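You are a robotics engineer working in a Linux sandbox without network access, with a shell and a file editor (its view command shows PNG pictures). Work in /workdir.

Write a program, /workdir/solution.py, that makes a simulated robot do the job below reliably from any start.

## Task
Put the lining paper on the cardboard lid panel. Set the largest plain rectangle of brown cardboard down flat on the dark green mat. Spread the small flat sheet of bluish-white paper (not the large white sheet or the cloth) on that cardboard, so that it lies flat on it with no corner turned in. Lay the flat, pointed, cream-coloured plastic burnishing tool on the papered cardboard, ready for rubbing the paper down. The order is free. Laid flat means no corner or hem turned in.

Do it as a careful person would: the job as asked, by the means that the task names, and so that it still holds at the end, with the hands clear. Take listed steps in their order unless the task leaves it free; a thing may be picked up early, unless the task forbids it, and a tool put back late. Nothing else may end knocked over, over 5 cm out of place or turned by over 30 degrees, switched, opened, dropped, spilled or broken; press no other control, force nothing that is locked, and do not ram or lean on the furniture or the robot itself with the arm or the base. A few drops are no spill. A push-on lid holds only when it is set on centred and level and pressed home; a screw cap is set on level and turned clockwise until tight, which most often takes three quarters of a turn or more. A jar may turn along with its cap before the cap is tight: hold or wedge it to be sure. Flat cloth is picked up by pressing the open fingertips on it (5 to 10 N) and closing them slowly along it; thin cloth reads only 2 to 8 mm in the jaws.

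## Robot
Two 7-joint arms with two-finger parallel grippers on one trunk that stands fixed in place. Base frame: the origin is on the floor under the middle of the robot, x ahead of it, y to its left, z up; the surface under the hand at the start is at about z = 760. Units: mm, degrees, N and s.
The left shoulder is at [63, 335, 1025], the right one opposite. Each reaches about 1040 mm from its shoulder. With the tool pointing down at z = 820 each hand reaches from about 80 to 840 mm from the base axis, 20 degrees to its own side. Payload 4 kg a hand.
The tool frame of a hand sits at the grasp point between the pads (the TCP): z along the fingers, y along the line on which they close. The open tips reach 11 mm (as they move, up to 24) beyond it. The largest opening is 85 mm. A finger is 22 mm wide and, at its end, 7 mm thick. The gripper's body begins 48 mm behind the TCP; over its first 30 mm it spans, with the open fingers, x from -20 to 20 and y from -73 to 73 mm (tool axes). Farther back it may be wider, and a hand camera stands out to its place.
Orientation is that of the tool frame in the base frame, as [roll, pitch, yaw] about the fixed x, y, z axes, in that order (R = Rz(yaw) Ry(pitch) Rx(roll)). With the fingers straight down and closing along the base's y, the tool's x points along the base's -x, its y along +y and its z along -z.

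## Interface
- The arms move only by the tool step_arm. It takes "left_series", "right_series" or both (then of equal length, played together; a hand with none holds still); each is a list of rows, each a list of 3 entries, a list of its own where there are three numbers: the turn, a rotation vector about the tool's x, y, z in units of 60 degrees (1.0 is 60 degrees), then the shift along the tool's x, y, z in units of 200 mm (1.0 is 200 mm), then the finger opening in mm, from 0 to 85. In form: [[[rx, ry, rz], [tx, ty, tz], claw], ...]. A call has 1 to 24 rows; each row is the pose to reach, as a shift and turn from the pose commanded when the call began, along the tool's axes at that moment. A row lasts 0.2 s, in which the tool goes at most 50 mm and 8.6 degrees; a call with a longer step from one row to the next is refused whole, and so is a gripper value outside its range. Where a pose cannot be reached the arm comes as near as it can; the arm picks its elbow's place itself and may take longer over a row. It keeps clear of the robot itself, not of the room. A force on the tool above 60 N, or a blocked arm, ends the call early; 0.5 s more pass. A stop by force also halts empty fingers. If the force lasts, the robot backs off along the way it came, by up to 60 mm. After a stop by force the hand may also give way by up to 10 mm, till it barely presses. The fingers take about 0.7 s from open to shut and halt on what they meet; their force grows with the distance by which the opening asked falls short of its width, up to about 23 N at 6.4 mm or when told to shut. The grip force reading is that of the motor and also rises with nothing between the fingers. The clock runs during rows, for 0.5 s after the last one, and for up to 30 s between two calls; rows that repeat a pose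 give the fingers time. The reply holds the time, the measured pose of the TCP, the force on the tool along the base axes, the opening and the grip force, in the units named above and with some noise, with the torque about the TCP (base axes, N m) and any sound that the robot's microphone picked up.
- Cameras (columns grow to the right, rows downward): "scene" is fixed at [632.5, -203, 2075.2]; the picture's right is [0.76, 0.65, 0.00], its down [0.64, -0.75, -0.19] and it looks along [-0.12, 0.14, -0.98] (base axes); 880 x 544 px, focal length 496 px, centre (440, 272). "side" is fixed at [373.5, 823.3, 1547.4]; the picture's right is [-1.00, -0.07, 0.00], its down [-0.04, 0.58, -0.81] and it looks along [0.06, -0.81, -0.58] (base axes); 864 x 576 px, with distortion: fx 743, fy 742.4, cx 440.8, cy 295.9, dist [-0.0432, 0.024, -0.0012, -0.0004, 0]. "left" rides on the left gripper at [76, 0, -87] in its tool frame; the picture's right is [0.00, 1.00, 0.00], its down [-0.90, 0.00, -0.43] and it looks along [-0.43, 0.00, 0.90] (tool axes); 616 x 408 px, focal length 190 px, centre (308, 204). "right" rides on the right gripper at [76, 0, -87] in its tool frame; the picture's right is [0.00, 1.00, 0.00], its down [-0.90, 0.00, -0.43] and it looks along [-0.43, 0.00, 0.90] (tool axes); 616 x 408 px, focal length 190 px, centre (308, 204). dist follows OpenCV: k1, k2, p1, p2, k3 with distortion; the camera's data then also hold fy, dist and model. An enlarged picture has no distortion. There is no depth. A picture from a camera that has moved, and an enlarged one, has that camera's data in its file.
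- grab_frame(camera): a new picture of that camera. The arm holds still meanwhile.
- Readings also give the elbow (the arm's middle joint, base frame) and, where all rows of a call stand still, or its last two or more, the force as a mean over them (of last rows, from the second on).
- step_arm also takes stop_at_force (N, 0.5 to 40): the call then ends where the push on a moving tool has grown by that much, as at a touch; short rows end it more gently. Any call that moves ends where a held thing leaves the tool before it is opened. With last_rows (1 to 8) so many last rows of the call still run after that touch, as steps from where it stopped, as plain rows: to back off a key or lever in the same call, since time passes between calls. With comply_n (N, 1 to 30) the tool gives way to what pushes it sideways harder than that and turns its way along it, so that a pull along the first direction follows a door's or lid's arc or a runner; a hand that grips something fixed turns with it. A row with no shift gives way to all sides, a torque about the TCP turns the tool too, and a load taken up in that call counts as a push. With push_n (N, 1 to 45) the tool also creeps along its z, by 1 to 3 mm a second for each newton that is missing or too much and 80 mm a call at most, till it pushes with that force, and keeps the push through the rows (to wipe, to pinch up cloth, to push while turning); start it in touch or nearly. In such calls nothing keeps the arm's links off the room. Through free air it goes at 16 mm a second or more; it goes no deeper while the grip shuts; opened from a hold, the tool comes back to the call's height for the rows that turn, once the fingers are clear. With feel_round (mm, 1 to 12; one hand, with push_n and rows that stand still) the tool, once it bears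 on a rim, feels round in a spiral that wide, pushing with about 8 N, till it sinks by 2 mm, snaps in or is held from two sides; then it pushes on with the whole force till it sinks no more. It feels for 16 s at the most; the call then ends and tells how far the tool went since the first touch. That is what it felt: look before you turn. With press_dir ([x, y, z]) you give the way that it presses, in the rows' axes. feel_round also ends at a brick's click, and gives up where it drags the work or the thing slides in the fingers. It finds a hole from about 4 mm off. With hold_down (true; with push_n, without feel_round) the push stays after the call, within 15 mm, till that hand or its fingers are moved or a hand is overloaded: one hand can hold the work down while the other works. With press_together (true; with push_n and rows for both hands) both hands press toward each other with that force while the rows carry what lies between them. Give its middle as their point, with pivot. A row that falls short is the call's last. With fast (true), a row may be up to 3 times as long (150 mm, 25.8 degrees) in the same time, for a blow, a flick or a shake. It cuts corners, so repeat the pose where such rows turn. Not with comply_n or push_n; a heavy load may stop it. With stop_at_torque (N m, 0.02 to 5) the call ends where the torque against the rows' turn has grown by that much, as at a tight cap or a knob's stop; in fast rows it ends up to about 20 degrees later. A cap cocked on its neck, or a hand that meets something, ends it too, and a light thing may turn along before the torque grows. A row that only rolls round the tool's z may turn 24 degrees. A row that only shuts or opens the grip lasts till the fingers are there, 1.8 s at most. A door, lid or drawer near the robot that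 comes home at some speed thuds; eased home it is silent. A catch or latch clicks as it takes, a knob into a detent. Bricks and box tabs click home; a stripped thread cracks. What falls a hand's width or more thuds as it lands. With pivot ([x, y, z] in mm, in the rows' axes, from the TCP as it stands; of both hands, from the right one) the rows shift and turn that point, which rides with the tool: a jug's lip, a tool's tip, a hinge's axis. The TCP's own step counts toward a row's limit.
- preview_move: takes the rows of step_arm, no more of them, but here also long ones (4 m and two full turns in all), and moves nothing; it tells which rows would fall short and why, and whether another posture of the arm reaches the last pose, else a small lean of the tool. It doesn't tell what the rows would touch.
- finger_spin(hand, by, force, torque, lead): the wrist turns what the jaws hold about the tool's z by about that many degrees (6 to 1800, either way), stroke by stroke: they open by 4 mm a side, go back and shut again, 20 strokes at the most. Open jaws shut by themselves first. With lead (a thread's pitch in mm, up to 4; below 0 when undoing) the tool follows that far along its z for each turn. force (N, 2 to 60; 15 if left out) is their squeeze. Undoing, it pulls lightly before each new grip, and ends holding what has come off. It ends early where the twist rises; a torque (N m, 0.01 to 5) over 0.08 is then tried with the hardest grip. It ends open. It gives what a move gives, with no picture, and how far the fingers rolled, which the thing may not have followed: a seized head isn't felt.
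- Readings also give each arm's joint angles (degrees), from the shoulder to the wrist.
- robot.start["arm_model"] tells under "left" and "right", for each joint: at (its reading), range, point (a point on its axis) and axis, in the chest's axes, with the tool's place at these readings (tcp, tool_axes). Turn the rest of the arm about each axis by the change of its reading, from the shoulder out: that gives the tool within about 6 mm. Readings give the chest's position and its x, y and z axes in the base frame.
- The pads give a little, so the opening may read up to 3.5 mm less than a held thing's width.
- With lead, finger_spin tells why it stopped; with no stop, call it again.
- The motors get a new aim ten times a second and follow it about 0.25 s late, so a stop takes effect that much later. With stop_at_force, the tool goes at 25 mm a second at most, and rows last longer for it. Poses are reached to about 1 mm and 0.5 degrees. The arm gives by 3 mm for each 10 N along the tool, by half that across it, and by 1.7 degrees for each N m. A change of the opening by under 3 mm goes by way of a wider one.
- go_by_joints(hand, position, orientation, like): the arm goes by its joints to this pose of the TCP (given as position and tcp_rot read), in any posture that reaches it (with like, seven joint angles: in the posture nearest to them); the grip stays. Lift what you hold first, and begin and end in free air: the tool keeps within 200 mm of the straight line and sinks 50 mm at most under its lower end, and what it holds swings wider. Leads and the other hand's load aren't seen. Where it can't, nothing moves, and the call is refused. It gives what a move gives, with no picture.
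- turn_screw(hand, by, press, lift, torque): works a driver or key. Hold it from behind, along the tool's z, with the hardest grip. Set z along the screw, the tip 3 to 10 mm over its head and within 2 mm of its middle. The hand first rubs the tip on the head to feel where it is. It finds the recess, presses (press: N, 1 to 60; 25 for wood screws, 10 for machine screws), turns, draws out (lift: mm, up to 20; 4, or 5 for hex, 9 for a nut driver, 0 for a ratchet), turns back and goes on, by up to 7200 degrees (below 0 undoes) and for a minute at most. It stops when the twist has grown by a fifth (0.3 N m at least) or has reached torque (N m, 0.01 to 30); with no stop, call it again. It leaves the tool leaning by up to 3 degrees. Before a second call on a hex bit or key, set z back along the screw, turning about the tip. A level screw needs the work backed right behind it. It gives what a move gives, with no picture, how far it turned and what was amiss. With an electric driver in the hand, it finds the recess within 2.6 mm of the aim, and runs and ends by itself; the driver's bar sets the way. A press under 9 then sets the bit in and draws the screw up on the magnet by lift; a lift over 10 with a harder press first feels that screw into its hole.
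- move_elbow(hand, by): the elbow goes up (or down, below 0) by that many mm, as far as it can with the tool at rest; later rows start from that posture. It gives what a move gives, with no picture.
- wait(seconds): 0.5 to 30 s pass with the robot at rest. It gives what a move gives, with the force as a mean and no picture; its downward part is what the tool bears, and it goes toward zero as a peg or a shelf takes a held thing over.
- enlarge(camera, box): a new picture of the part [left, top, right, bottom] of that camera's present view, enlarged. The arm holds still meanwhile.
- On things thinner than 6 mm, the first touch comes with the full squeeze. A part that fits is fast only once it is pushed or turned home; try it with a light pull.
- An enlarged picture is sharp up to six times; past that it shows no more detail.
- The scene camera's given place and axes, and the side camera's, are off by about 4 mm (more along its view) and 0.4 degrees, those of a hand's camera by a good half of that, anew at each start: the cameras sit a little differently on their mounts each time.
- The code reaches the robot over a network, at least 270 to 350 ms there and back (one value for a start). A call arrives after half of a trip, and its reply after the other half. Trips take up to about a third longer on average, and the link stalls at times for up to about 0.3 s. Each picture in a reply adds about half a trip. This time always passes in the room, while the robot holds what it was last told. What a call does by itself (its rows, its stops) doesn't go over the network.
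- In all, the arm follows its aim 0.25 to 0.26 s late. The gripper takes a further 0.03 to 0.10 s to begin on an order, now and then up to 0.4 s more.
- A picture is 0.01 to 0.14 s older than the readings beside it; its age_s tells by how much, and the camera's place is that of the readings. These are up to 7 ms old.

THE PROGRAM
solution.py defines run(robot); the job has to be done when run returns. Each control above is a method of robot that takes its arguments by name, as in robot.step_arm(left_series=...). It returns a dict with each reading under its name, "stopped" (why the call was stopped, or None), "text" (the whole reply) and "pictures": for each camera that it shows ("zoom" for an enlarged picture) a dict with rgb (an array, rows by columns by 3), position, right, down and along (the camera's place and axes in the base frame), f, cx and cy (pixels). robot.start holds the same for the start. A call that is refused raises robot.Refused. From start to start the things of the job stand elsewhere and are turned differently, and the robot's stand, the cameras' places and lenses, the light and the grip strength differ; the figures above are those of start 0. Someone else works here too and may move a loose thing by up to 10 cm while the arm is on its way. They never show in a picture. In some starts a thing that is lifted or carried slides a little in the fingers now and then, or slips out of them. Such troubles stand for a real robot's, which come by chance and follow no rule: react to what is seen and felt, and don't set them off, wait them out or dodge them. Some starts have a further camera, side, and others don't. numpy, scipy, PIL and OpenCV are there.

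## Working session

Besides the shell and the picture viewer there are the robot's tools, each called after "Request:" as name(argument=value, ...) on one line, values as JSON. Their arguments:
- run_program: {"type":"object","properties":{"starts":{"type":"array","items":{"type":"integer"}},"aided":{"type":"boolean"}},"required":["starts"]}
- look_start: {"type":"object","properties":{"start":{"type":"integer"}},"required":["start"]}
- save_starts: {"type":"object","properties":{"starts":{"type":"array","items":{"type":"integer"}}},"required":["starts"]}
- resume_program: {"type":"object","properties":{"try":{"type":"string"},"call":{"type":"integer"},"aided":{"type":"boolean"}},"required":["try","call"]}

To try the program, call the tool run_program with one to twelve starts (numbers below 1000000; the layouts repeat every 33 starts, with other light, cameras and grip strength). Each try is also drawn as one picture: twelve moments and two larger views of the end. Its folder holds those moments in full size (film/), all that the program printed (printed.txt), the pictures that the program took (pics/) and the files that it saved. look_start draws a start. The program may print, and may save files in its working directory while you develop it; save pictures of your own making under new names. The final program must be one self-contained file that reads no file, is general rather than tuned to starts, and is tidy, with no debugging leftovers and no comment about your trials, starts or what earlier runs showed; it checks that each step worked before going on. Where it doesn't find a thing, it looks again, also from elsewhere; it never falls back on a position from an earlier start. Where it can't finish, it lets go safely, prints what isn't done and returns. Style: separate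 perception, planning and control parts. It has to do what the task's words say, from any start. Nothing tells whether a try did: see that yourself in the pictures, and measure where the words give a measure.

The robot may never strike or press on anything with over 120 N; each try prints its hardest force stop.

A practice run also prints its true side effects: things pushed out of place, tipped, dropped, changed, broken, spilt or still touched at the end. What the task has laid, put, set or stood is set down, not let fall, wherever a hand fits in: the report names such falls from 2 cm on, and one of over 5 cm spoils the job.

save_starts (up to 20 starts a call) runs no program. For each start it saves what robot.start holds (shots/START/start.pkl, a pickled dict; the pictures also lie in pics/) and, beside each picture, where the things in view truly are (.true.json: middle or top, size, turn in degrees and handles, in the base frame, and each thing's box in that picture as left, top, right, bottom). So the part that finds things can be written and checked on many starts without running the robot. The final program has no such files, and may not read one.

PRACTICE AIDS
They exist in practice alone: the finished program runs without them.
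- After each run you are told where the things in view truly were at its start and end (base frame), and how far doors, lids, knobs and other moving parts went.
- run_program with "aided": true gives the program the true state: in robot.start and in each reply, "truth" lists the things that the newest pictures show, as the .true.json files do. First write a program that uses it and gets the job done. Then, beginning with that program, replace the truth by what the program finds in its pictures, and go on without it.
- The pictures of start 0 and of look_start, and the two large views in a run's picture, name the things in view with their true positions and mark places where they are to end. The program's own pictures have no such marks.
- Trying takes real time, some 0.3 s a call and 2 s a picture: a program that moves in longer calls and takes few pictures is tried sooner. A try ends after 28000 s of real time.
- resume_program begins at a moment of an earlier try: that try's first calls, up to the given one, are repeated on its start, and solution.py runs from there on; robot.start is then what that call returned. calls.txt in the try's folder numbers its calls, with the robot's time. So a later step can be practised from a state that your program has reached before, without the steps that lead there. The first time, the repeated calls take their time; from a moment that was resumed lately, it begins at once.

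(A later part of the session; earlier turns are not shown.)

```bash
cd /workdir && ls runs/016_start17; for s in 15 16 17 28; do echo "=== $s"; grep -nE "FAULT|>>|SEE|STOP" runs/016_start$s/log.txt | cut -c1-220 | head -70; done
```

```text
calls.txt
film
film.png
log.txt
pics
printed.txt
solution.py
=== 15
2:  5 SEE mat ['right'] sup=[0.35, 0.0, 0.35, 0.0] None  TRUE [829.0, -114.0, 764.0] -90.0 0 None
3:  6 SEE mat ['left'] sup=[0.0, 0.0] None  TRUE [829.0, -114.0, 764.0] -90.0 0 None
4:  7 SEE mat ['scene'] sup=[0.67, 0.64, 0.51, 0.52] [ 822.1 -108.   762.5] yaw=90.6 tilt=0.0 err=[-6.9  6.  -1.5] dyaw=0.6 
5:  9 SEE panel ['right'] sup=[0.51, 0.51, 0.51, 0.51] None  TRUE [519.0, 180.0, 909.0] 0.0 9 None
6:  11 SEE panel ['left'] sup=[0.86, 0.86, 0.86, 0.83, 0.38] [521.  179.4 909.4] yaw=-0.2 tilt=9.2 err=[ 2.  -0.6  0.4] dyaw=-0.2 
7:  12 SEE paper ['right'] sup=[1.0, 1.0] [ 512.  -148.4  760.2] yaw=90.7 tilt=0.0 err=[2.  1.6 0.2] dyaw=0.0 
8:  13 SEE burnisher ['right'] sup=[1.0, 1.0, 0.77, 0.81] [ 356.2 -334.   764.5] yaw=-96.3 tilt=0.0 err=[ 0.7 -1.5  0.5] dyaw=-0.3 
11:  16 SEE mat ['right'] sup=[0.69, 0.69, 0.31, 0.39] [ 831.2 -104.4  762.5] yaw=90.9 tilt=0.0 err=[ 2.2  9.6 -1.5] dyaw=0.9 
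17:  22 SEE panel ['left'] sup=[0.99, 0.99] [517.2 181.7 906.7] yaw=-0.2 tilt=8.8 err=[-1.8  1.7 -2.3] dyaw=-0.2 
19:  25 SEE panel ['left', 'right'] sup=[0.98, 0.98] [518.  181.2 908.7] yaw=-0.2 tilt=9.4 err=[-1.   1.2 -0.3] dyaw=-0.2 
21:  27 SEE panel ['left'] sup=[1.0, 1.0] [518.  181.4 907.1] yaw=-0.1 tilt=9.5 err=[-1.   1.4 -1.9] dyaw=-0.1 
26:FAULT {'in': 'lower_panel', 'call': 1, 'share': 0.25, 'n': 1, 'done': True}
31:>> Trouble: the right hand was stopped: stopped in row 3 (right hand): what was held has left the fingers.
33:  40 SEE mat ['right'] sup=[0.0, 0.0] None  TRUE [829.0, -114.0, 764.0] -90.0 0 None
34:  41 SEE mat ['left'] sup=[0.64, 0.67, 0.4, 0.42] [ 821.1 -102.   762.5] yaw=90.9 tilt=0.0 err=[-7.9 12.  -1.5] dyaw=0.9 
35:  42 SEE panel ['right'] sup=[0.0, 0.29, 0.0] None  TRUE [635.0, 32.0, 856.0] -36.0 41 None
36:  43 SEE panel ['left'] sup=[0.0] None  TRUE [635.0, 32.0, 856.0] -36.0 41 None
37:  45 SEE panel ['scene'] sup=[0.71, 0.72, 1.0, 0.72] [628.5  30.8 852.6] yaw=144.2 tilt=40.6 err=[-6.5 -1.2 -3.4] dyaw=0.2 
38:  45 SEE paper ['right'] sup=[] None  TRUE [510.0, -150.0, 760.0] None None [[570.0, -222.0, 761.0], [568.0, -76.0, 760.0], [450.0, -78.0, 760.0], [452.0, -224.0, 760.0]]
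39:  46 SEE paper ['left'] sup=[0.0] None  TRUE [510.0, -150.0, 760.0] None None [[570.0, -222.0, 761.0], [568.0, -76.0, 760.0], [450.0, -78.0, 760.0], [452.0, -224.0, 760.0]]
40:  48 SEE paper ['scene'] sup=[0.32, 0.32, 0.35, 0.34, 0.35, 0.24] None  TRUE [510.0, -150.0, 760.0] None None [[570.0, -222.0, 761.0], [568.0, -76.0, 760.0], [450.0, -78.0, 760.0], [452.0, -224.0, 760.0]]
41:  48 SEE paper ['right'] sup=[] None  TRUE [510.0, -150.0, 760.0] None None [[570.0, -222.0, 761.0], [568.0, -76.0, 760.0], [450.0, -78.0, 760.0], [452.0, -224.0, 760.0]]
42:  49 SEE paper ['left'] sup=[0.92, 0.91] [ 509.2 -142.3  760.2] yaw=90.7 tilt=0.0 err=[-0.8  7.7  0.2] dyaw=0.0 
43:  49 SEE burnisher ['right'] sup=[] None  TRUE [355.0, -337.0, 764.0] -96.0 0 None
44:  50 SEE burnisher ['left'] sup=[1.0, 1.0, 0.77, 0.77] [ 355.7 -321.6  764.5] yaw=-96.5 tilt=0.0 err=[ 0.2 10.9  0.5] dyaw=-0.5 
49:  55 SEE mat ['right'] sup=[0.61, 0.59, 0.34, 0.36] [ 831.9 -104.   762.5] yaw=90.7 tilt=0.0 err=[ 2.9 10.  -1.5] dyaw=0.7 
54:  60 SEE panel ['left'] sup=[1.0, 0.43] [634.1  33.9 854.3] yaw=143.8 tilt=40.6 err=[-0.9  1.9 -1.7] dyaw=-0.2 
56:  63 SEE panel ['left', 'right'] sup=[1.0, 0.3] [633.7  33.5 856.3] yaw=143.9 tilt=41.0 err=[-1.3  1.5  0.3] dyaw=-0.1 
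58:  65 SEE panel ['left'] sup=[1.0, 0.62] [634.1  34.  853.8] yaw=143.7 tilt=40.5 err=[-0.9  2.  -2.2] dyaw=-0.3 
65:72 r lower_panel/touch_down t=131 p=[731.4 -70.5 820.6] rot=[-109.    0.  -89.] w=3.5 gf=39.2 F=[-0.6, -1.0, 0.9] q=[ 13.  68. -32. 101. -32. -74. -56.] el=[ 440. -246. 1183.] STOP stopped in row 13 (right hand): the 
67:74 r slip_out/touch_down t=136 p=[737.3 -70.8 799.8] rot=[-128.    0.  -90.] w=40.1 gf=0.1 F=[0.5, -0.1, 1.3] q=[ 10.  62. -35.  94. -55. -50. -36.] el=[ 426. -271. 1223.] STOP stopped in row 5 (right hand): the force
75:  82 SEE mat ['right'] sup=[0.58, 0.63, 0.41, 0.51] [ 830.2 -103.8  762.5] yaw=91.0 tilt=0.0 err=[ 1.2 10.2 -1.5] dyaw=1.0 
76:  83 SEE panel ['right'] sup=[1.0, 1.0] [ 810.4 -153.1  767. ] yaw=89.7 tilt=0.0 err=[1.4 0.9 0. ] dyaw=0.7 
79:  86 SEE paper ['right'] sup=[1.0, 1.0] [ 511.  -149.4  760.2] yaw=90.8 tilt=0.0 err=[1.  0.6 0.2] dyaw=0.0 
80:  94 SEE burnisher ['right'] sup=[0.57, 0.57, 0.53, 0.53, 0.59, 0.59, 0.53, 0.53] None  TRUE [355.0, -337.0, 764.0] -96.0 0 None
81:  95 SEE burnisher ['left'] sup=[1.0, 1.0, 0.77, 0.77] [ 356.  -321.4  764.5] yaw=-96.5 tilt=0.0 err=[ 0.5 11.1  0.5] dyaw=-0.5 
83:  97 SEE paper ['right'] sup=[1.0, 1.0] [ 510.5 -148.9  760.2] yaw=90.8 tilt=0.0 err=[0.5 1.1 0.2] dyaw=0.0 
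85:99 r drag/touch_down t=179 p=[ 511.3 -134.2  776.8] rot=[180.   0.  91.] w=71.1 gf=0.6 F=[0.1, 0.3, 0.4] q=[ 12.  46. -19.  96.  21.  42.  50.] el=[ 355. -278. 1322.] STOP stopped in row 10 (right hand): the force on 
91:  105 SEE paper ['right'] sup=[0.95, 0.98, 0.0] [272.7 260.4 760.2] yaw=-0.1 tilt=0.0 err=[1.7 0.4 1.2] dyaw=0.0 
107:  121 SEE panel ['left'] sup=[0.89, 0.89] [ 805.6 -145.9  767. ] yaw=89.2 tilt=0.0 err=[-3.4  8.1  0. ] dyaw=0.2 
112:126 r slip_out/touch_down t=249 p=[ 757.7 -110.6  803.4] rot=[-128.    0.  -90.] w=40.5 gf=0.1 F=[0.5, -0.2, 0.8] q=[ 32.  55.  11.  95. -42. -21. -74.] el=[ 356. -152. 1264.] STOP stopped in row 6 (right hand): the 
118:  132 SEE panel ['right'] sup=[1.0, 1.0] [ 810.6 -152.9  767. ] yaw=89.6 tilt=0.0 err=[1.6 1.1 0. ] dyaw=0.6 
119:  133 SEE paper ['right'] sup=[1.0, 1.0] [ 811.  -152.7  769.2] yaw=87.0 tilt=0.0 err=[1.  1.3 0.2] dyaw=0.0 
121:  135 SEE burnisher ['right'] sup=[1.0, 1.0, 0.82, 0.82] [ 356.4 -332.8  764.5] yaw=-96.3 tilt=0.0 err=[ 0.9 -0.2  0.5] dyaw=-0.3 
124:  141 SEE burnisher ['right'] sup=[1.0, 1.0, 0.42, 0.82, 0.81, 0.45] [ 355.8 -333.7  764.5] yaw=-96.4 tilt=0.0 err=[ 0.3 -1.2  0.5] dyaw=-0.4 
126:  143 SEE burnisher ['right'] sup=[0.83, 0.83, 0.66, 0.66] [ 356.4 -334.7  764.5] yaw=-96.3 tilt=0.0 err=[ 0.9 -2.2  0.5] dyaw=-0.3 
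128:145 r move_burnisher/touch_down t=285 p=[ 356.9 -331.6  783.6] rot=[180. -25. -97.] w=50.0 gf=0.1 F=[0.2, 0.3, 0.8] q=[  26.   36.    4.  127.   36.   34. -151.] el=[ 284. -228. 1363.] STOP stopped in row 6 (right ha
134:151 r move_burnisher/touch_down t=303 p=[ 811.3 -152.2  795.8] rot=[-180.  -25.   48.] w=23.2 gf=43.7 F=[0.5, 0.6, 0.7] q=[ -6.  71. -41.  48.  27.  50.  30.] el=[ 455. -381. 1168.] STOP stopped in row 13 (right hand
139:  156 SEE panel ['right'] sup=[1.0, 1.0] [ 810.1 -153.   767. ] yaw=89.6 tilt=0.0 err=[1.1 1.  0. ] dyaw=0.6 
140:  157 SEE paper ['right'] sup=[1.0, 1.0] [ 810.6 -153.3  769.2] yaw=87.2 tilt=0.0 err=[0.6 0.7 0.2] dyaw=0.0 
141:  158 SEE burnisher ['right'] sup=[1.0, 1.0, 0.55, 0.84, 0.79, 0.55] [ 813.8 -149.8  774. ] yaw=48.4 tilt=0.0 err=[1.8 1.6 1. ] dyaw=0.4 
142:>> Done: the panel is on the mat, the paper on the panel and the burnisher on the paper.
=== 16
2:  5 SEE mat ['right'] sup=[0.0, 0.32, 0.32, 0.0] None  TRUE [829.0, -64.0, 764.0] -90.0 0 None
3:  6 SEE mat ['left'] sup=[0.0, 0.0] None  TRUE [829.0, -64.0, 764.0] -90.0 0 None
4:  7 SEE mat ['scene'] sup=[0.68, 0.7, 0.55, 0.58] [834.2 -51.7 762.5] yaw=90.5 tilt=0.0 err=[ 5.2 12.3 -1.5] dyaw=0.5 
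5:  9 SEE panel ['right'] sup=[0.53, 0.53, 0.0, 0.53, 0.53, 0.0] None  TRUE [519.0, 230.0, 909.0] 0.0 9 None
6:  11 SEE panel ['left'] sup=[0.85, 0.85, 0.86, 0.86, 0.34] [519.9 229.9 908.4] yaw=0.0 tilt=9.5 err=[ 0.9 -0.1 -0.6] dyaw=0.0 
7:  12 SEE paper ['right'] sup=[1.0, 1.0] [ 508.7 -101.7  760.2] yaw=90.6 tilt=0.0 err=[-1.3 -1.7  0.2] dyaw=0.0 
8:  13 SEE burnisher ['right'] sup=[1.0, 1.0, 0.47, 0.82, 0.79, 0.62] [ 463.7 -380.3  764.5] yaw=76.9 tilt=0.0 err=[-1.3 -1.9  0.5] dyaw=-0.1 
11:  16 SEE mat ['right'] sup=[0.64, 0.64, 0.55, 0.34] [830.1 -56.2 762.5] yaw=90.6 tilt=0.0 err=[ 1.1  7.8 -1.5] dyaw=0.6 
17:  22 SEE panel ['left'] sup=[1.0, 1.0] [518.1 229.9 907.3] yaw=0.0 tilt=9.2 err=[-0.9 -0.1 -1.7] dyaw=0.0 
19:  25 SEE panel ['left', 'right'] sup=[0.99, 0.99] [518.9 229.6 910.3] yaw=-0.1 tilt=9.5 err=[-0.1 -0.4  1.3] dyaw=-0.1 
21:  27 SEE panel ['left'] sup=[1.0, 1.0] [518.2 229.6 907.5] yaw=0.0 tilt=9.3 err=[-0.8 -0.4 -1.5] dyaw=0.0 
26:FAULT {'in': 'lower_panel', 'call': 1, 'share': 0.55, 'n': 1, 'done': True}
31:>> Trouble: the right hand was stopped: stopped in row 3 (right hand): what was held has left the fingers.
33:  40 SEE mat ['right'] sup=[0.0, 0.0] None  TRUE [829.0, -64.0, 764.0] -90.0 0 None
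34:  41 SEE mat ['left'] sup=[0.59, 0.59, 0.38, 0.36] [826.1 -55.9 762.5] yaw=91.0 tilt=0.0 err=[-2.9  8.1 -1.5] dyaw=1.0 
35:  43 SEE panel ['right'] sup=[0.0, 0.31, 0.3, 0.31, 0.0] None  TRUE [669.0, 26.0, 830.0] -55.0 29 None
36:  45 SEE panel ['left'] sup=[0.37, 0.0, 0.36, 0.0] None  TRUE [669.0, 26.0, 830.0] -55.0 29 None
37:  47 SEE panel ['scene'] sup=[0.64, 0.64, 0.64, 0.64] None  TRUE [669.0, 26.0, 830.0] -55.0 29 None
38:  49 SEE panel ['right'] sup=[0.0, 0.4, 0.0, 0.4, 0.36, 0.48] None  TRUE [669.0, 26.0, 830.0] -55.0 29 None
39:  51 SEE panel ['left'] sup=[0.42, 0.65, 0.65, 0.0] None  TRUE [669.0, 26.0, 830.0] -55.0 29 None
40:  53 SEE panel ['scene'] sup=[0.87, 0.87, 0.89, 0.87] [671.8  42.9 781.7] yaw=121.1 tilt=24.6 err=[  2.8  16.9 -48.3] dyaw=-3.9 
41:  53 SEE paper ['right'] sup=[] None  TRUE [510.0, -100.0, 760.0] None None [[570.0, -172.0, 761.0], [568.0, -26.0, 760.0], [450.0, -28.0, 760.0], [452.0, -174.0, 760.0]]
42:  54 SEE paper ['left'] sup=[0.95, 0.94] [509.4 -99.8 760.2] yaw=90.9 tilt=0.0 err=[-0.6  0.2  0.2] dyaw=0.0 
43:  54 SEE burnisher ['right'] sup=[] None  TRUE [466.0, -374.0, 764.0] 77.0 0 None
44:  55 SEE burnisher ['left'] sup=[0.0, 0.0] None  TRUE [466.0, -374.0, 764.0] 77.0 0 None
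45:  56 SEE burnisher ['scene'] sup=[1.0, 1.0, 0.81, 0.81] [ 470.  -372.2  764.5] yaw=77.0 tilt=0.0 err=[5.  6.2 0.5] dyaw=0.0 
51:  62 SEE mat ['right'] sup=[0.57, 0.57, 0.53, 0.34] [830.5 -55.6 762.5] yaw=90.4 tilt=0.0 err=[ 1.5  8.4 -1.5] dyaw=0.4 
53:  65 SEE panel ['right'] sup=[0.48, 0.48, 0.48, 0.45, 0.0] None  TRUE [669.0, 26.0, 830.0] -55.0 29 None
54:  67 SEE panel ['left'] sup=[0.36, 0.0, 0.36, 0.0] None  TRUE [669.0, 26.0, 830.0] -55.0 29 None
55:  69 SEE panel ['scene'] sup=[0.67, 0.67, 0.67, 0.67] None  TRUE [669.0, 26.0, 830.0] -55.0 29 None
56:>> Trouble: the panel is not seen where it should be.
58:  74 SEE mat ['right'] sup=[0.53, 0.55, 0.0, 0.0] [831.5 -70.8 762.5] yaw=90.3 tilt=0.0 err=[ 2.5 -6.8 -1.5] dyaw=0.3 
59:  76 SEE panel ['right'] sup=[1.0, 1.0, 1.0, 1.0] [670.8  27.3 831.7] yaw=124.5 tilt=28.7 err=[1.8 1.3 1.7] dyaw=-0.5 
60:  78 SEE paper ['right'] sup=[0.41, 0.41] None  TRUE [510.0, -100.0, 760.0] None None [[570.0, -172.0, 761.0], [568.0, -26.0, 760.0], [450.0, -28.0, 760.0], [452.0, -174.0, 760.0]]
61:  79 SEE paper ['left'] sup=[0.94, 0.94] [509.5 -99.3 760.2] yaw=90.8 tilt=0.0 err=[-0.5  0.7  0.2] dyaw=0.0 
62:  80 SEE burnisher ['right'] sup=[0.0, 0.0] None  TRUE [466.0, -374.0, 764.0] 77.0 0 None
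63:  81 SEE burnisher ['left'] sup=[1.0, 1.0, 0.84, 0.84] [ 464.9 -378.3  764.5] yaw=77.2 tilt=0.0 err=[-0.1  0.1  0.5] dyaw=0.2 
66:  84 SEE mat ['right'] sup=[0.52, 0.56, 0.29, 0.0] [830.4 -70.6 762.5] yaw=90.5 tilt=0.0 err=[ 1.4 -6.6 -1.5] dyaw=0.5 
71:  89 SEE panel ['left'] sup=[1.0, 1.0] [668.7  26.1 829.4] yaw=124.6 tilt=28.5 err=[-0.3  0.1 -0.6] dyaw=-0.4 
73:  92 SEE panel ['left', 'right'] sup=[1.0, 0.24] [668.2  25.9 832.1] yaw=124.7 tilt=28.9 err=[-0.8 -0.1  2.1] dyaw=-0.3 
75:  94 SEE panel ['left'] sup=[1.0, 1.0] [668.7  26.1 829.4] yaw=124.6 tilt=28.5 err=[-0.3  0.1 -0.6] dyaw=-0.4 
82:101 r lower_panel/touch_down t=166 p=[729.6 -36.3 820.2] rot=[-109.   -0.  -90.] w=3.7 gf=26.4 F=[-0.8, 0.0, -0.6] q=[ 19.  69. -30.  98. -37. -73. -56.] el=[ 430. -209. 1182.] STOP stopped in row 14 (right hand): the
84:103 r slip_out/touch_down t=172 p=[735.3 -36.6 799.9] rot=[-128.   -0.  -89.] w=39.9 gf=0.1 F=[0.4, -0.4, 1.7] q=[ 14.  63. -34.  90. -59. -50. -34.] el=[ 424. -244. 1222.] STOP stopped in row 5 (right hand): the forc
92:  111 SEE mat ['right'] sup=[0.64, 0.58, 0.47, 0.49] [828.  -70.5 762.5] yaw=91.2 tilt=0.0 err=[-1.  -6.5 -1.5] dyaw=1.2 
93:  112 SEE panel ['right'] sup=[1.0, 1.0] [ 812.2 -117.   767. ] yaw=89.0 tilt=0.0 err=[1.2 1.  0. ] dyaw=-0.0 
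96:  115 SEE paper ['right'] sup=[1.0, 1.0] [510.8 -98.8 760.2] yaw=90.6 tilt=0.0 err=[0.8 1.2 0.2] dyaw=0.0 
97:  122 SEE burnisher ['right'] sup=[0.0, 0.0] None  TRUE [466.0, -374.0, 764.0] 77.0 0 None
98:  123 SEE burnisher ['left'] sup=[0.72, 0.72, 0.63, 0.57] [ 465.8 -375.8  764.5] yaw=77.7 tilt=0.0 err=[0.7 2.6 0.5] dyaw=0.7 
100:  125 SEE paper ['right'] sup=[1.0, 1.0] [508.9 -99.  760.2] yaw=90.7 tilt=0.0 err=[-1.1  1.   0.2] dyaw=0.0 
102:127 r drag/touch_down t=214 p=[510.2 -83.7 777.2] rot=[-180.    0.   91.] w=70.0 gf=0.7 F=[-0.4, 0.1, 0.7] q=[ 17.  48. -20.  91.  21.  45.  45.] el=[ 359. -246. 1308.] STOP stopped in row 10 (right hand): the force 
108:  133 SEE paper ['right'] sup=[0.95, 0.98, 0.0] [272.4 258.7 760.2] yaw=0.1 tilt=0.0 err=[1.4 0.7 1.2] dyaw=0.0 
123:  148 SEE panel ['left'] sup=[0.93, 0.93] [ 809.7 -116.5  767. ] yaw=89.2 tilt=0.0 err=[-1.3  1.5  0. ] dyaw=0.2 
128:153 r slip_out/touch_down t=280 p=[759.8 -75.5 803.4] rot=[-128.    0.  -91.] w=39.9 gf=0.1 F=[0.8, -0.6, 0.9] q=[ 38.  57.  13.  90. -56. -20. -65.] el=[ 345. -117. 1252.] STOP stopped in row 6 (right hand): the for
134:  159 SEE panel ['right'] sup=[1.0, 1.0] [ 812.2 -117.3  767. ] yaw=89.0 tilt=0.0 err=[1.2 0.7 0. ] dyaw=-0.0 
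135:  160 SEE paper ['right'] sup=[1.0, 1.0] [ 813.  -117.6  769.2] yaw=86.2 tilt=0.0 err=[1.  1.4 0.2] dyaw=0.0 
137:  162 SEE burnisher ['right'] sup=[1.0, 1.0, 0.81, 0.77] [ 466.3 -376.9  764.5] yaw=77.0 tilt=0.0 err=[1.3 1.5 0.5] dyaw=0.0 
140:  168 SEE burnisher ['right'] sup=[1.0, 1.0, 0.47, 0.81, 0.79, 0.61] [ 465.2 -375.4  764.5] yaw=76.8 tilt=0.0 err=[0.2 3.  0.5] dyaw=-0.2 
142:  170 SEE burnisher ['right'] sup=[0.83, 0.83, 0.36, 0.66, 0.68, 0.51] [ 464.8 -375.7  764.5] yaw=77.0 tilt=0.0 err=[-0.2  2.7  0.5] dyaw=-0.0 
144:172 r move_burnisher/touch_down t=316 p=[ 466.1 -377.6  783.6] rot=[-180.  -25.   77.] w=49.9 gf=0.0 F=[0.4, 0.0, -0.3] q=[-39.  43. -20. 112. -21.  33. 118.] el=[ 278. -510. 1339.] STOP stopped in row 6 (right hand)
150:178 r move_burnisher/touch_down t=331 p=[ 812.9 -118.4  795.7] rot=[-180.  -25.   47.] w=23.0 gf=30.4 F=[-0.9, 0.1, 1.1] q=[  7.  66.  -8.  46. -10.  48.  44.] el=[ 445. -290. 1197.] STOP stopped in row 14 (right han
155:  183 SEE panel ['right'] sup=[1.0, 1.0] [ 812.1 -117.   767. ] yaw=89.0 tilt=0.0 err=[1.1 1.  0. ] dyaw=-0.0 
156:  184 SEE paper ['right'] sup=[1.0, 1.0] [ 811.6 -117.9  769.2] yaw=86.1 tilt=0.0 err=[1.6 1.1 0.2] dyaw=0.0 
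157:  185 SEE burnisher ['right'] sup=[1.0, 1.0, 0.51, 0.71, 0.77, 0.56] [ 814.2 -116.8  774. ] yaw=47.2 tilt=0.0 err=[2.3 1.5 1. ] dyaw=0.2 
158:>> Done: the panel is on the mat, the paper on the panel and the burnisher on the paper.
=== 17
2:  5 SEE mat ['right'] sup=[0.38, 0.38, 0.36, 0.38, 0.38, 0.0, 0.0, 0.0] None  TRUE [829.0, -64.0, 764.0] -90.0 0 None
3:  6 SEE mat ['left'] sup=[0.0, 0.0] None  TRUE [829.0, -64.0, 764.0] -90.0 0 None
4:  7 SEE mat ['scene'] sup=[0.86, 0.88, 0.49, 0.44] [827.5 -59.3 762.5] yaw=90.5 tilt=0.0 err=[-1.5  4.7 -1.5] dyaw=0.5 
5:  9 SEE panel ['right'] sup=[0.62, 0.62, 0.34, 0.62, 0.62, 0.36] None  TRUE [519.0, 230.0, 909.0] 0.0 9 None
6:  10 SEE panel ['left'] sup=[1.0, 1.0] [517.5 232.5 909.6] yaw=-0.2 tilt=9.1 err=[-1.5  2.5  0.6] dyaw=-0.2 
7:  11 SEE paper ['right'] sup=[1.0, 1.0] [510.2 -99.  760.2] yaw=90.9 tilt=0.0 err=[0.2 1.  0.2] dyaw=0.0 
8:  12 SEE burnisher ['right'] sup=[1.0, 1.0, 0.47, 0.85, 0.87, 0.58] [ 314.4 -309.4  764.5] yaw=-35.4 tilt=0.0 err=[1.1 0.  0.5] dyaw=-0.4 
11:  15 SEE mat ['right'] sup=[0.78, 0.78, 0.38, 0.38] [827.5 -59.7 762.5] yaw=91.1 tilt=0.0 err=[-1.5  4.3 -1.5] dyaw=1.1 
17:  21 SEE panel ['left'] sup=[1.0, 1.0] [519.7 226.  908.4] yaw=-0.3 tilt=9.0 err=[ 0.7 -4.  -0.6] dyaw=-0.3 
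19:  24 SEE panel ['left', 'right'] sup=[0.96, 0.96] [520.4 226.  910.7] yaw=-0.3 tilt=9.2 err=[ 1.4 -4.   1.7] dyaw=-0.3 
21:  26 SEE panel ['left'] sup=[1.0, 1.0] [520.2 225.8 908.7] yaw=-0.2 tilt=9.5 err=[ 1.2 -4.2 -0.3] dyaw=-0.2 
26:FAULT {'in': 'lower_panel', 'call': 1, 'share': 0.85, 'n': 1, 'done': True}
31:>> Trouble: the right hand was stopped: stopped in row 3 (right hand): what was held has left the fingers.
33:  40 SEE mat ['right'] sup=[0.32, 0.34, 0.0, 0.0, 0.32, 0.35, 0.0, 0.0] None  TRUE [829.0, -64.0, 764.0] -90.0 0 None
34:  41 SEE mat ['left'] sup=[0.56, 0.56, 0.52, 0.49] [824.3 -61.8 762.5] yaw=90.4 tilt=0.0 err=[-4.7  2.2 -1.5] dyaw=0.4 
35:  42 SEE panel ['right'] sup=[0.0, 0.0] None  TRUE [702.0, -56.0, 767.0] -64.0 0 None
36:  43 SEE panel ['left'] sup=[0.86, 0.86, 0.33] [697.2 -61.6 767. ] yaw=115.7 tilt=0.0 err=[-4.8 -5.6  0. ] dyaw=-0.3 
37:  43 SEE paper ['right'] sup=[] None  TRUE [510.0, -100.0, 760.0] None None [[570.0, -172.0, 761.0], [568.0, -26.0, 760.0], [450.0, -28.0, 760.0], [452.0, -174.0, 760.0]]
38:  44 SEE paper ['left'] sup=[1.0, 1.0] [ 504.3 -105.1  760.2] yaw=90.5 tilt=0.0 err=[-5.7 -5.1  0.2] dyaw=0.0 
39:  44 SEE burnisher ['right'] sup=[] None  TRUE [317.0, -312.0, 764.0] -35.0 0 None
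40:  46 SEE burnisher ['left'] sup=[0.55, 0.59, 0.51, 0.63, 0.55, 0.61, 0.51, 0.61] None  TRUE [317.0, -312.0, 764.0] -35.0 0 None
41:  47 SEE burnisher ['scene'] sup=[0.89, 0.87, 0.76, 0.72] [ 316.  -305.9  764.5] yaw=-35.5 tilt=0.0 err=[2.7 3.5 0.5] dyaw=-0.5 
47:  53 SEE mat ['right'] sup=[0.63, 0.63, 0.29, 0.34] [827.8 -59.3 762.5] yaw=91.0 tilt=0.0 err=[-1.2  4.7 -1.5] dyaw=1.0 
49:  55 SEE panel ['right'] sup=[1.0, 1.0] [702.4 -56.3 767. ] yaw=116.2 tilt=0.0 err=[ 0.4 -0.3  0. ] dyaw=0.2 
51:  57 SEE panel ['right'] sup=[0.96, 0.96] [702.6 -56.1 767. ] yaw=116.3 tilt=0.0 err=[ 0.6 -0.1  0. ] dyaw=0.3 
53:59 r drag/touch_down t=104 p=[704.7 -55.6 787.8] rot=[-180.  -30.   23.] w=70.3 gf=0.1 F=[0.2, 0.0, 1.3] q=[20. 52. -4. 85. 12. 13. -9.] el=[ 372. -221. 1285.] STOP stopped in row 12 (right hand): the force on the too
60:  66 SEE mat ['right'] sup=[0.73, 0.67, 0.46, 0.45] [825.5 -60.1 762.5] yaw=91.4 tilt=0.0 err=[-3.5  3.9 -1.5] dyaw=1.4 
61:  67 SEE panel ['right'] sup=[1.0, 1.0] [ 802.7 -102.1  767. ] yaw=98.1 tilt=0.0 err=[ 0.7 -1.1  0. ] dyaw=0.1 
64:  70 SEE paper ['right'] sup=[1.0, 1.0] [ 509.8 -101.1  760.2] yaw=90.9 tilt=0.0 err=[-0.2 -1.1  0.2] dyaw=0.0 
65:  77 SEE burnisher ['right'] sup=[0.0, 0.0] None  TRUE [317.0, -312.0, 764.0] -35.0 0 None
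66:  78 SEE burnisher ['left'] sup=[0.98, 0.97, 0.55, 0.89, 0.89, 0.68] [ 304.8 -316.6  764.5] yaw=-37.2 tilt=0.0 err=[-8.6 -7.3  0.5] dyaw=-2.2 
68:  80 SEE paper ['right'] sup=[1.0, 1.0] [ 511.1 -100.2  760.2] yaw=90.9 tilt=0.0 err=[ 1.1 -0.2  0.2] dyaw=0.0 
70:82 r drag/touch_down t=134 p=[508.3 -87.1 777.4] rot=[-180.    0.   91.] w=70.1 gf=0.1 F=[-0.3, 0.0, 0.6] q=[ 19.  47. -16.  92.  17.  44.  49.] el=[ 351. -238. 1312.] STOP stopped in row 9 (right hand): the force on 
76:  88 SEE paper ['right'] sup=[0.95, 0.98, 0.0] [271.1 255.3 760.2] yaw=0.1 tilt=0.0 err=[-0.9 -0.7  1.2] dyaw=0.0 
92:  104 SEE panel ['left'] sup=[0.82, 0.82] [ 798.  -106.4  767. ] yaw=97.6 tilt=0.0 err=[-4.  -5.4  0. ] dyaw=-0.4 
97:109 r slip_out/touch_down t=203 p=[745.4 -68.4 803.3] rot=[-128.    0.  -82.] w=39.6 gf=0.0 F=[1.3, -1.0, 0.7] q=[ 32.  55.   7.  96. -30. -23. -79.] el=[ 358. -154. 1267.] STOP stopped in row 6 (right hand): the forc
103:  115 SEE panel ['right'] sup=[1.0, 1.0] [ 803.1 -101.6  767. ] yaw=98.1 tilt=0.0 err=[ 0.1 -0.6  0. ] dyaw=0.1 
104:  116 SEE paper ['right'] sup=[1.0, 1.0] [ 805.2 -105.8  769.2] yaw=94.6 tilt=0.0 err=[ 0.2 -0.8  0.2] dyaw=0.0 
106:  118 SEE burnisher ['right'] sup=[1.0, 1.0, 0.42, 0.81, 0.81, 0.4] [ 312.4 -310.2  764.5] yaw=-35.3 tilt=0.0 err=[-1.  -0.8  0.5] dyaw=-0.3 
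109:  124 SEE burnisher ['right'] sup=[1.0, 1.0, 0.38, 0.81, 0.81, 0.47] [ 313.  -307.9  764.5] yaw=-35.2 tilt=0.0 err=[-0.3  1.5  0.5] dyaw=-0.2 
111:  126 SEE burnisher ['right'] sup=[0.83, 0.83, 0.56, 0.78, 0.8, 0.54] [ 313.7 -307.8  764.5] yaw=-35.3 tilt=0.0 err=[0.3 1.6 0.5] dyaw=-0.3 
113:128 r move_burnisher/touch_down t=241 p=[ 316.3 -310.   783.6] rot=[180. -25. 145.] w=50.0 gf=0.0 F=[0.7, -0.5, 0.7] q=[-18.  38. -12. 122.  -6.  43. 157.] el=[ 305. -416. 1357.] STOP stopped in row 7 (right hand): t
119:134 r move_burnisher/touch_down t=258 p=[ 802.8 -105.9  797.2] rot=[-180.  -25.   56.] w=23.3 gf=44.1 F=[-1.0, 0.6, 0.6] q=[ 10.  67.   2.  44. -24.  54.  58.] el=[ 443. -265. 1189.] STOP stopped in row 12 (right han
124:  139 SEE panel ['right'] sup=[1.0, 1.0] [ 803.2 -101.7  767. ] yaw=98.2 tilt=0.0 err=[ 0.2 -0.7  0. ] dyaw=0.2 
125:  140 SEE paper ['right'] sup=[1.0, 1.0] [ 805.5 -106.   769.2] yaw=94.5 tilt=0.0 err=[ 0.5 -1.   0.2] dyaw=0.0 
126:  141 SEE burnisher ['right'] sup=[0.81, 1.0, 0.48, 1.0, 0.77, 0.55] [ 801.7 -109.2  774. ] yaw=-124.1 tilt=0.0 err=[ 0.2 -1.9  1. ] dyaw=-0.1 
127:>> Done: the panel is on the mat, the paper on the panel and the burnisher on the paper.
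=== 28
2:  4 SEE mat ['right'] sup=[0.0, 0.0, 0.0, 0.0] None  TRUE [779.0, -114.0, 764.0] -90.0 0 None
3:  6 SEE mat ['left'] sup=[0.32, 0.0, 0.32, 0.34] None  TRUE [779.0, -114.0, 764.0] -90.0 0 None
4:  7 SEE mat ['scene'] sup=[0.76, 0.75, 0.46, 0.55] [ 774.4 -109.7  762.5] yaw=90.7 tilt=0.0 err=[-4.6  4.3 -1.5] dyaw=0.7 
5:  8 SEE panel ['right'] sup=[0.75, 0.75] [469.3 180.4 911.4] yaw=0.2 tilt=9.2 err=[0.3 0.4 2.4] dyaw=0.2 
6:  9 SEE paper ['right'] sup=[1.0, 1.0] [ 461.2 -146.6  760.2] yaw=91.1 tilt=0.0 err=[1.2 3.4 0.2] dyaw=0.0 
7:  10 SEE burnisher ['right'] sup=[1.0, 1.0, 0.45, 0.77, 0.77, 0.39] [ 428.3 -305.4  764.5] yaw=-79.1 tilt=0.0 err=[3.2 2.1 0.5] dyaw=-0.1 
10:  13 SEE mat ['right'] sup=[0.8, 0.8, 0.42, 0.42] [ 775.8 -112.1  762.5] yaw=91.3 tilt=0.0 err=[-3.2  1.9 -1.5] dyaw=1.3 
16:  19 SEE panel ['left'] sup=[0.98, 0.98] [465.3 180.5 906.9] yaw=-0.1 tilt=8.4 err=[-3.7  0.5 -2.1] dyaw=-0.1 
18:  22 SEE panel ['left', 'right'] sup=[0.99, 0.99] [466.2 180.7 909.6] yaw=-0.2 tilt=8.8 err=[-2.8  0.7  0.6] dyaw=-0.2 
20:  24 SEE panel ['left'] sup=[0.99, 0.99] [466.  180.5 907.3] yaw=0.1 tilt=9.3 err=[-3.   0.5 -1.7] dyaw=0.1 
27:31 r lower_panel/touch_down t=62 p=[674.9 -80.2 822.5] rot=[-108.   -0.  -89.] w=3.7 gf=27.1 F=[0.2, 0.1, 0.2] q=[  8.  72. -42. 112. -29. -88. -53.] el=[ 456. -278. 1158.] STOP stopped in row 13 (right hand): the for
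29:33 r slip_out/touch_down t=68 p=[680.1 -79.4 799.8] rot=[-128.    0.  -89.] w=39.5 gf=0.2 F=[-0.2, -0.4, 0.4] q=[  3.  65. -48. 105. -49. -64. -37.] el=[ 442. -314. 1204.] STOP stopped in row 5 (right hand): the force
37:  41 SEE mat ['right'] sup=[0.86, 0.85, 0.44, 0.44] [ 773.7 -113.3  762.5] yaw=91.3 tilt=0.0 err=[-5.3  0.7 -1.5] dyaw=1.3 
38:  42 SEE panel ['right'] sup=[1.0, 1.0] [ 762.6 -161.2  767. ] yaw=94.3 tilt=0.0 err=[-0.4 -2.2  0. ] dyaw=0.3 
41:  45 SEE paper ['right'] sup=[1.0, 1.0] [ 459.1 -152.1  760.2] yaw=91.0 tilt=0.0 err=[-0.9 -2.1  0.2] dyaw=0.0 
42:  52 SEE burnisher ['right'] sup=[1.0, 1.0, 0.82, 0.83] [ 425.8 -311.2  764.5] yaw=-79.4 tilt=0.0 err=[ 0.6 -3.6  0.5] dyaw=-0.4 
44:  54 SEE paper ['right'] sup=[0.99, 0.99] [ 462.1 -151.3  760.2] yaw=91.1 tilt=0.0 err=[ 2.1 -1.3  0.2] dyaw=0.0 
46:56 r drag/touch_down t=109 p=[ 458.2 -136.1  777.3] rot=[-180.    0.   91.] w=70.1 gf=0.3 F=[-0.5, 0.3, 0.6] q=[ 13.  42. -18. 106.  21.  36.  46.] el=[ 332. -271. 1341.] STOP stopped in row 9 (right hand): the force 
52:  62 SEE paper ['right'] sup=[0.95, 0.98, 0.0] [221.  255.2 760.2] yaw=0.3 tilt=0.0 err=[-2.  -1.8  1.2] dyaw=0.0 
68:  78 SEE panel ['left'] sup=[1.0, 1.0] [ 757.1 -150.2  767. ] yaw=94.0 tilt=0.0 err=[-5.9  8.8  0. ] dyaw=-0.0 
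73:83 r slip_out/touch_down t=178 p=[ 705.9 -121.9  803.3] rot=[-128.    0.  -86.] w=39.8 gf=0.0 F=[0.0, -0.3, 0.8] q=[ 28.  52.   5. 107. -28. -31. -82.] el=[ 354. -178. 1287.] STOP stopped in row 5 (right hand): the fo
79:  89 SEE panel ['right'] sup=[1.0, 1.0] [ 762.8 -160.7  767. ] yaw=94.3 tilt=0.0 err=[-0.2 -1.7  0. ] dyaw=0.3 
80:  90 SEE paper ['right'] sup=[1.0, 1.0] [ 760.3 -167.1  769.2] yaw=93.3 tilt=0.0 err=[-0.7 -1.1  0.2] dyaw=0.0 
82:  92 SEE burnisher ['right'] sup=[1.0, 1.0, 0.4, 0.76, 0.77, 0.6] [ 423.9 -310.8  764.5] yaw=-79.2 tilt=0.0 err=[-1.2 -3.2  0.5] dyaw=-0.2 
85:  98 SEE burnisher ['right'] sup=[1.0, 1.0, 0.46, 0.71, 0.73, 0.59] [ 423.3 -308.1  764.5] yaw=-79.2 tilt=0.0 err=[-1.8 -0.5  0.5] dyaw=-0.2 
87:  100 SEE burnisher ['right'] sup=[0.8, 0.8, 0.4, 0.63, 0.63, 0.51] [ 423.1 -307.   764.5] yaw=-79.2 tilt=0.0 err=[-2.1  0.6  0.5] dyaw=-0.2 
89:102 r move_burnisher/touch_down t=213 p=[ 424.  -309.3  783.4] rot=[-180.  -25.  -79.] w=50.0 gf=0.5 F=[-0.4, -0.5, -0.2] q=[  37.   38.   19.  122.   28.   29. -126.] el=[ 272. -174. 1353.] STOP stopped in row 7 (rig
93:FAULT {'in': 'move_burnisher', 'call': 9, 'share': 0.85, 'n': 9, 'done': True}
98:>> Trouble: the right hand was stopped: stopped in row 3 (right hand): what was held has left the fingers.
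100:  114 SEE mat ['right'] sup=[0.7, 0.7, 0.49, 0.0] [ 776.7 -112.9  762.5] yaw=91.1 tilt=0.0 err=[-2.3  1.1 -1.5] dyaw=1.1 
101:  115 SEE panel ['right'] sup=[0.73, 0.73] [ 763.5 -161.8  767. ] yaw=94.3 tilt=0.0 err=[ 0.5 -2.8  0. ] dyaw=0.3 
102:  116 SEE paper ['right'] sup=[0.82, 0.82] [ 761.5 -168.2  769.2] yaw=93.1 tilt=0.0 err=[ 0.5 -3.2  0.2] dyaw=0.0 
103:  117 SEE burnisher ['right'] sup=[0.0, 0.0] None  TRUE [750.0, -188.0, 773.0] 38.0 0 None
104:  119 SEE burnisher ['left'] sup=[0.42, 0.48, 0.39, 0.48] None  TRUE [750.0, -188.0, 773.0] 38.0 0 None
105:  120 SEE burnisher ['scene'] sup=[0.0, 0.0] None  TRUE [750.0, -188.0, 773.0] 38.0 0 None
106:  121 SEE burnisher ['right'] sup=[0.0, 0.0] None  TRUE [750.0, -188.0, 773.0] 38.0 0 None
107:  122 SEE burnisher ['left'] sup=[0.77, 0.6, 0.69, 0.51] [ 659.  -336.2  764.5] yaw=-3.3 tilt=0.0 err=[ -86.5 -148.4   -8.5] dyaw=-41.3 
109:  125 SEE burnisher ['right'] sup=[0.42, 0.45, 0.65, 0.42, 0.39, 0.63, 0.81, 1.0, 1.0, 0.82] [ 744.1 -192.7  774. ] yaw=37.9 tilt=0.0 err=[-2.4 -2.   1. ] dyaw=-0.1 
112:  131 SEE burnisher ['right'] sup=[1.0, 1.0, 0.77, 0.76] [ 747.  -192.7  774. ] yaw=37.8 tilt=0.0 err=[ 0.6 -1.9  1. ] dyaw=-0.2 
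114:  133 SEE burnisher ['right'] sup=[0.83, 0.83, 0.42, 0.68, 0.66, 0.59] [ 747.3 -192.9  774. ] yaw=37.9 tilt=0.0 err=[ 0.8 -2.2  1. ] dyaw=-0.1 
116:135 r move_burnisher/touch_down t=256 p=[ 742.7 -193.8  793. ] rot=[180. -25.  38.] w=50.7 gf=0.3 F=[1.1, -0.5, 0.6] q=[ -6.  56. -23.  75.  11.  30.  26.] el=[ 405. -376. 1261.] STOP stopped in row 7 (right hand): t
122:141 r move_burnisher/touch_down t=269 p=[ 761.  -167.7  798. ] rot=[-180.  -25.   54.] w=23.3 gf=31.0 F=[-0.9, 1.2, 1.0] q=[ -7.  62. -29.  62.   9.  42.  45.] el=[ 428. -383. 1224.] STOP stopped in row 12 (right han
127:  146 SEE panel ['right'] sup=[1.0, 1.0] [ 762.7 -161.   767. ] yaw=94.4 tilt=0.0 err=[-0.3 -2.   0. ] dyaw=0.4 
128:  147 SEE paper ['right'] sup=[1.0, 1.0] [ 760.4 -167.3  769.2] yaw=93.2 tilt=0.0 err=[-1.6 -1.3  0.2] dyaw=0.0 
129:  148 SEE burnisher ['right'] sup=[1.0, 1.0, 0.41, 0.71, 0.79, 0.56] [ 765.5 -162.   774. ] yaw=54.4 tilt=0.0 err=[ 0.1 -0.3  1. ] dyaw=0.4 
130:>> Done: the panel is on the mat, the paper on the panel and the burnisher on the paper.
```

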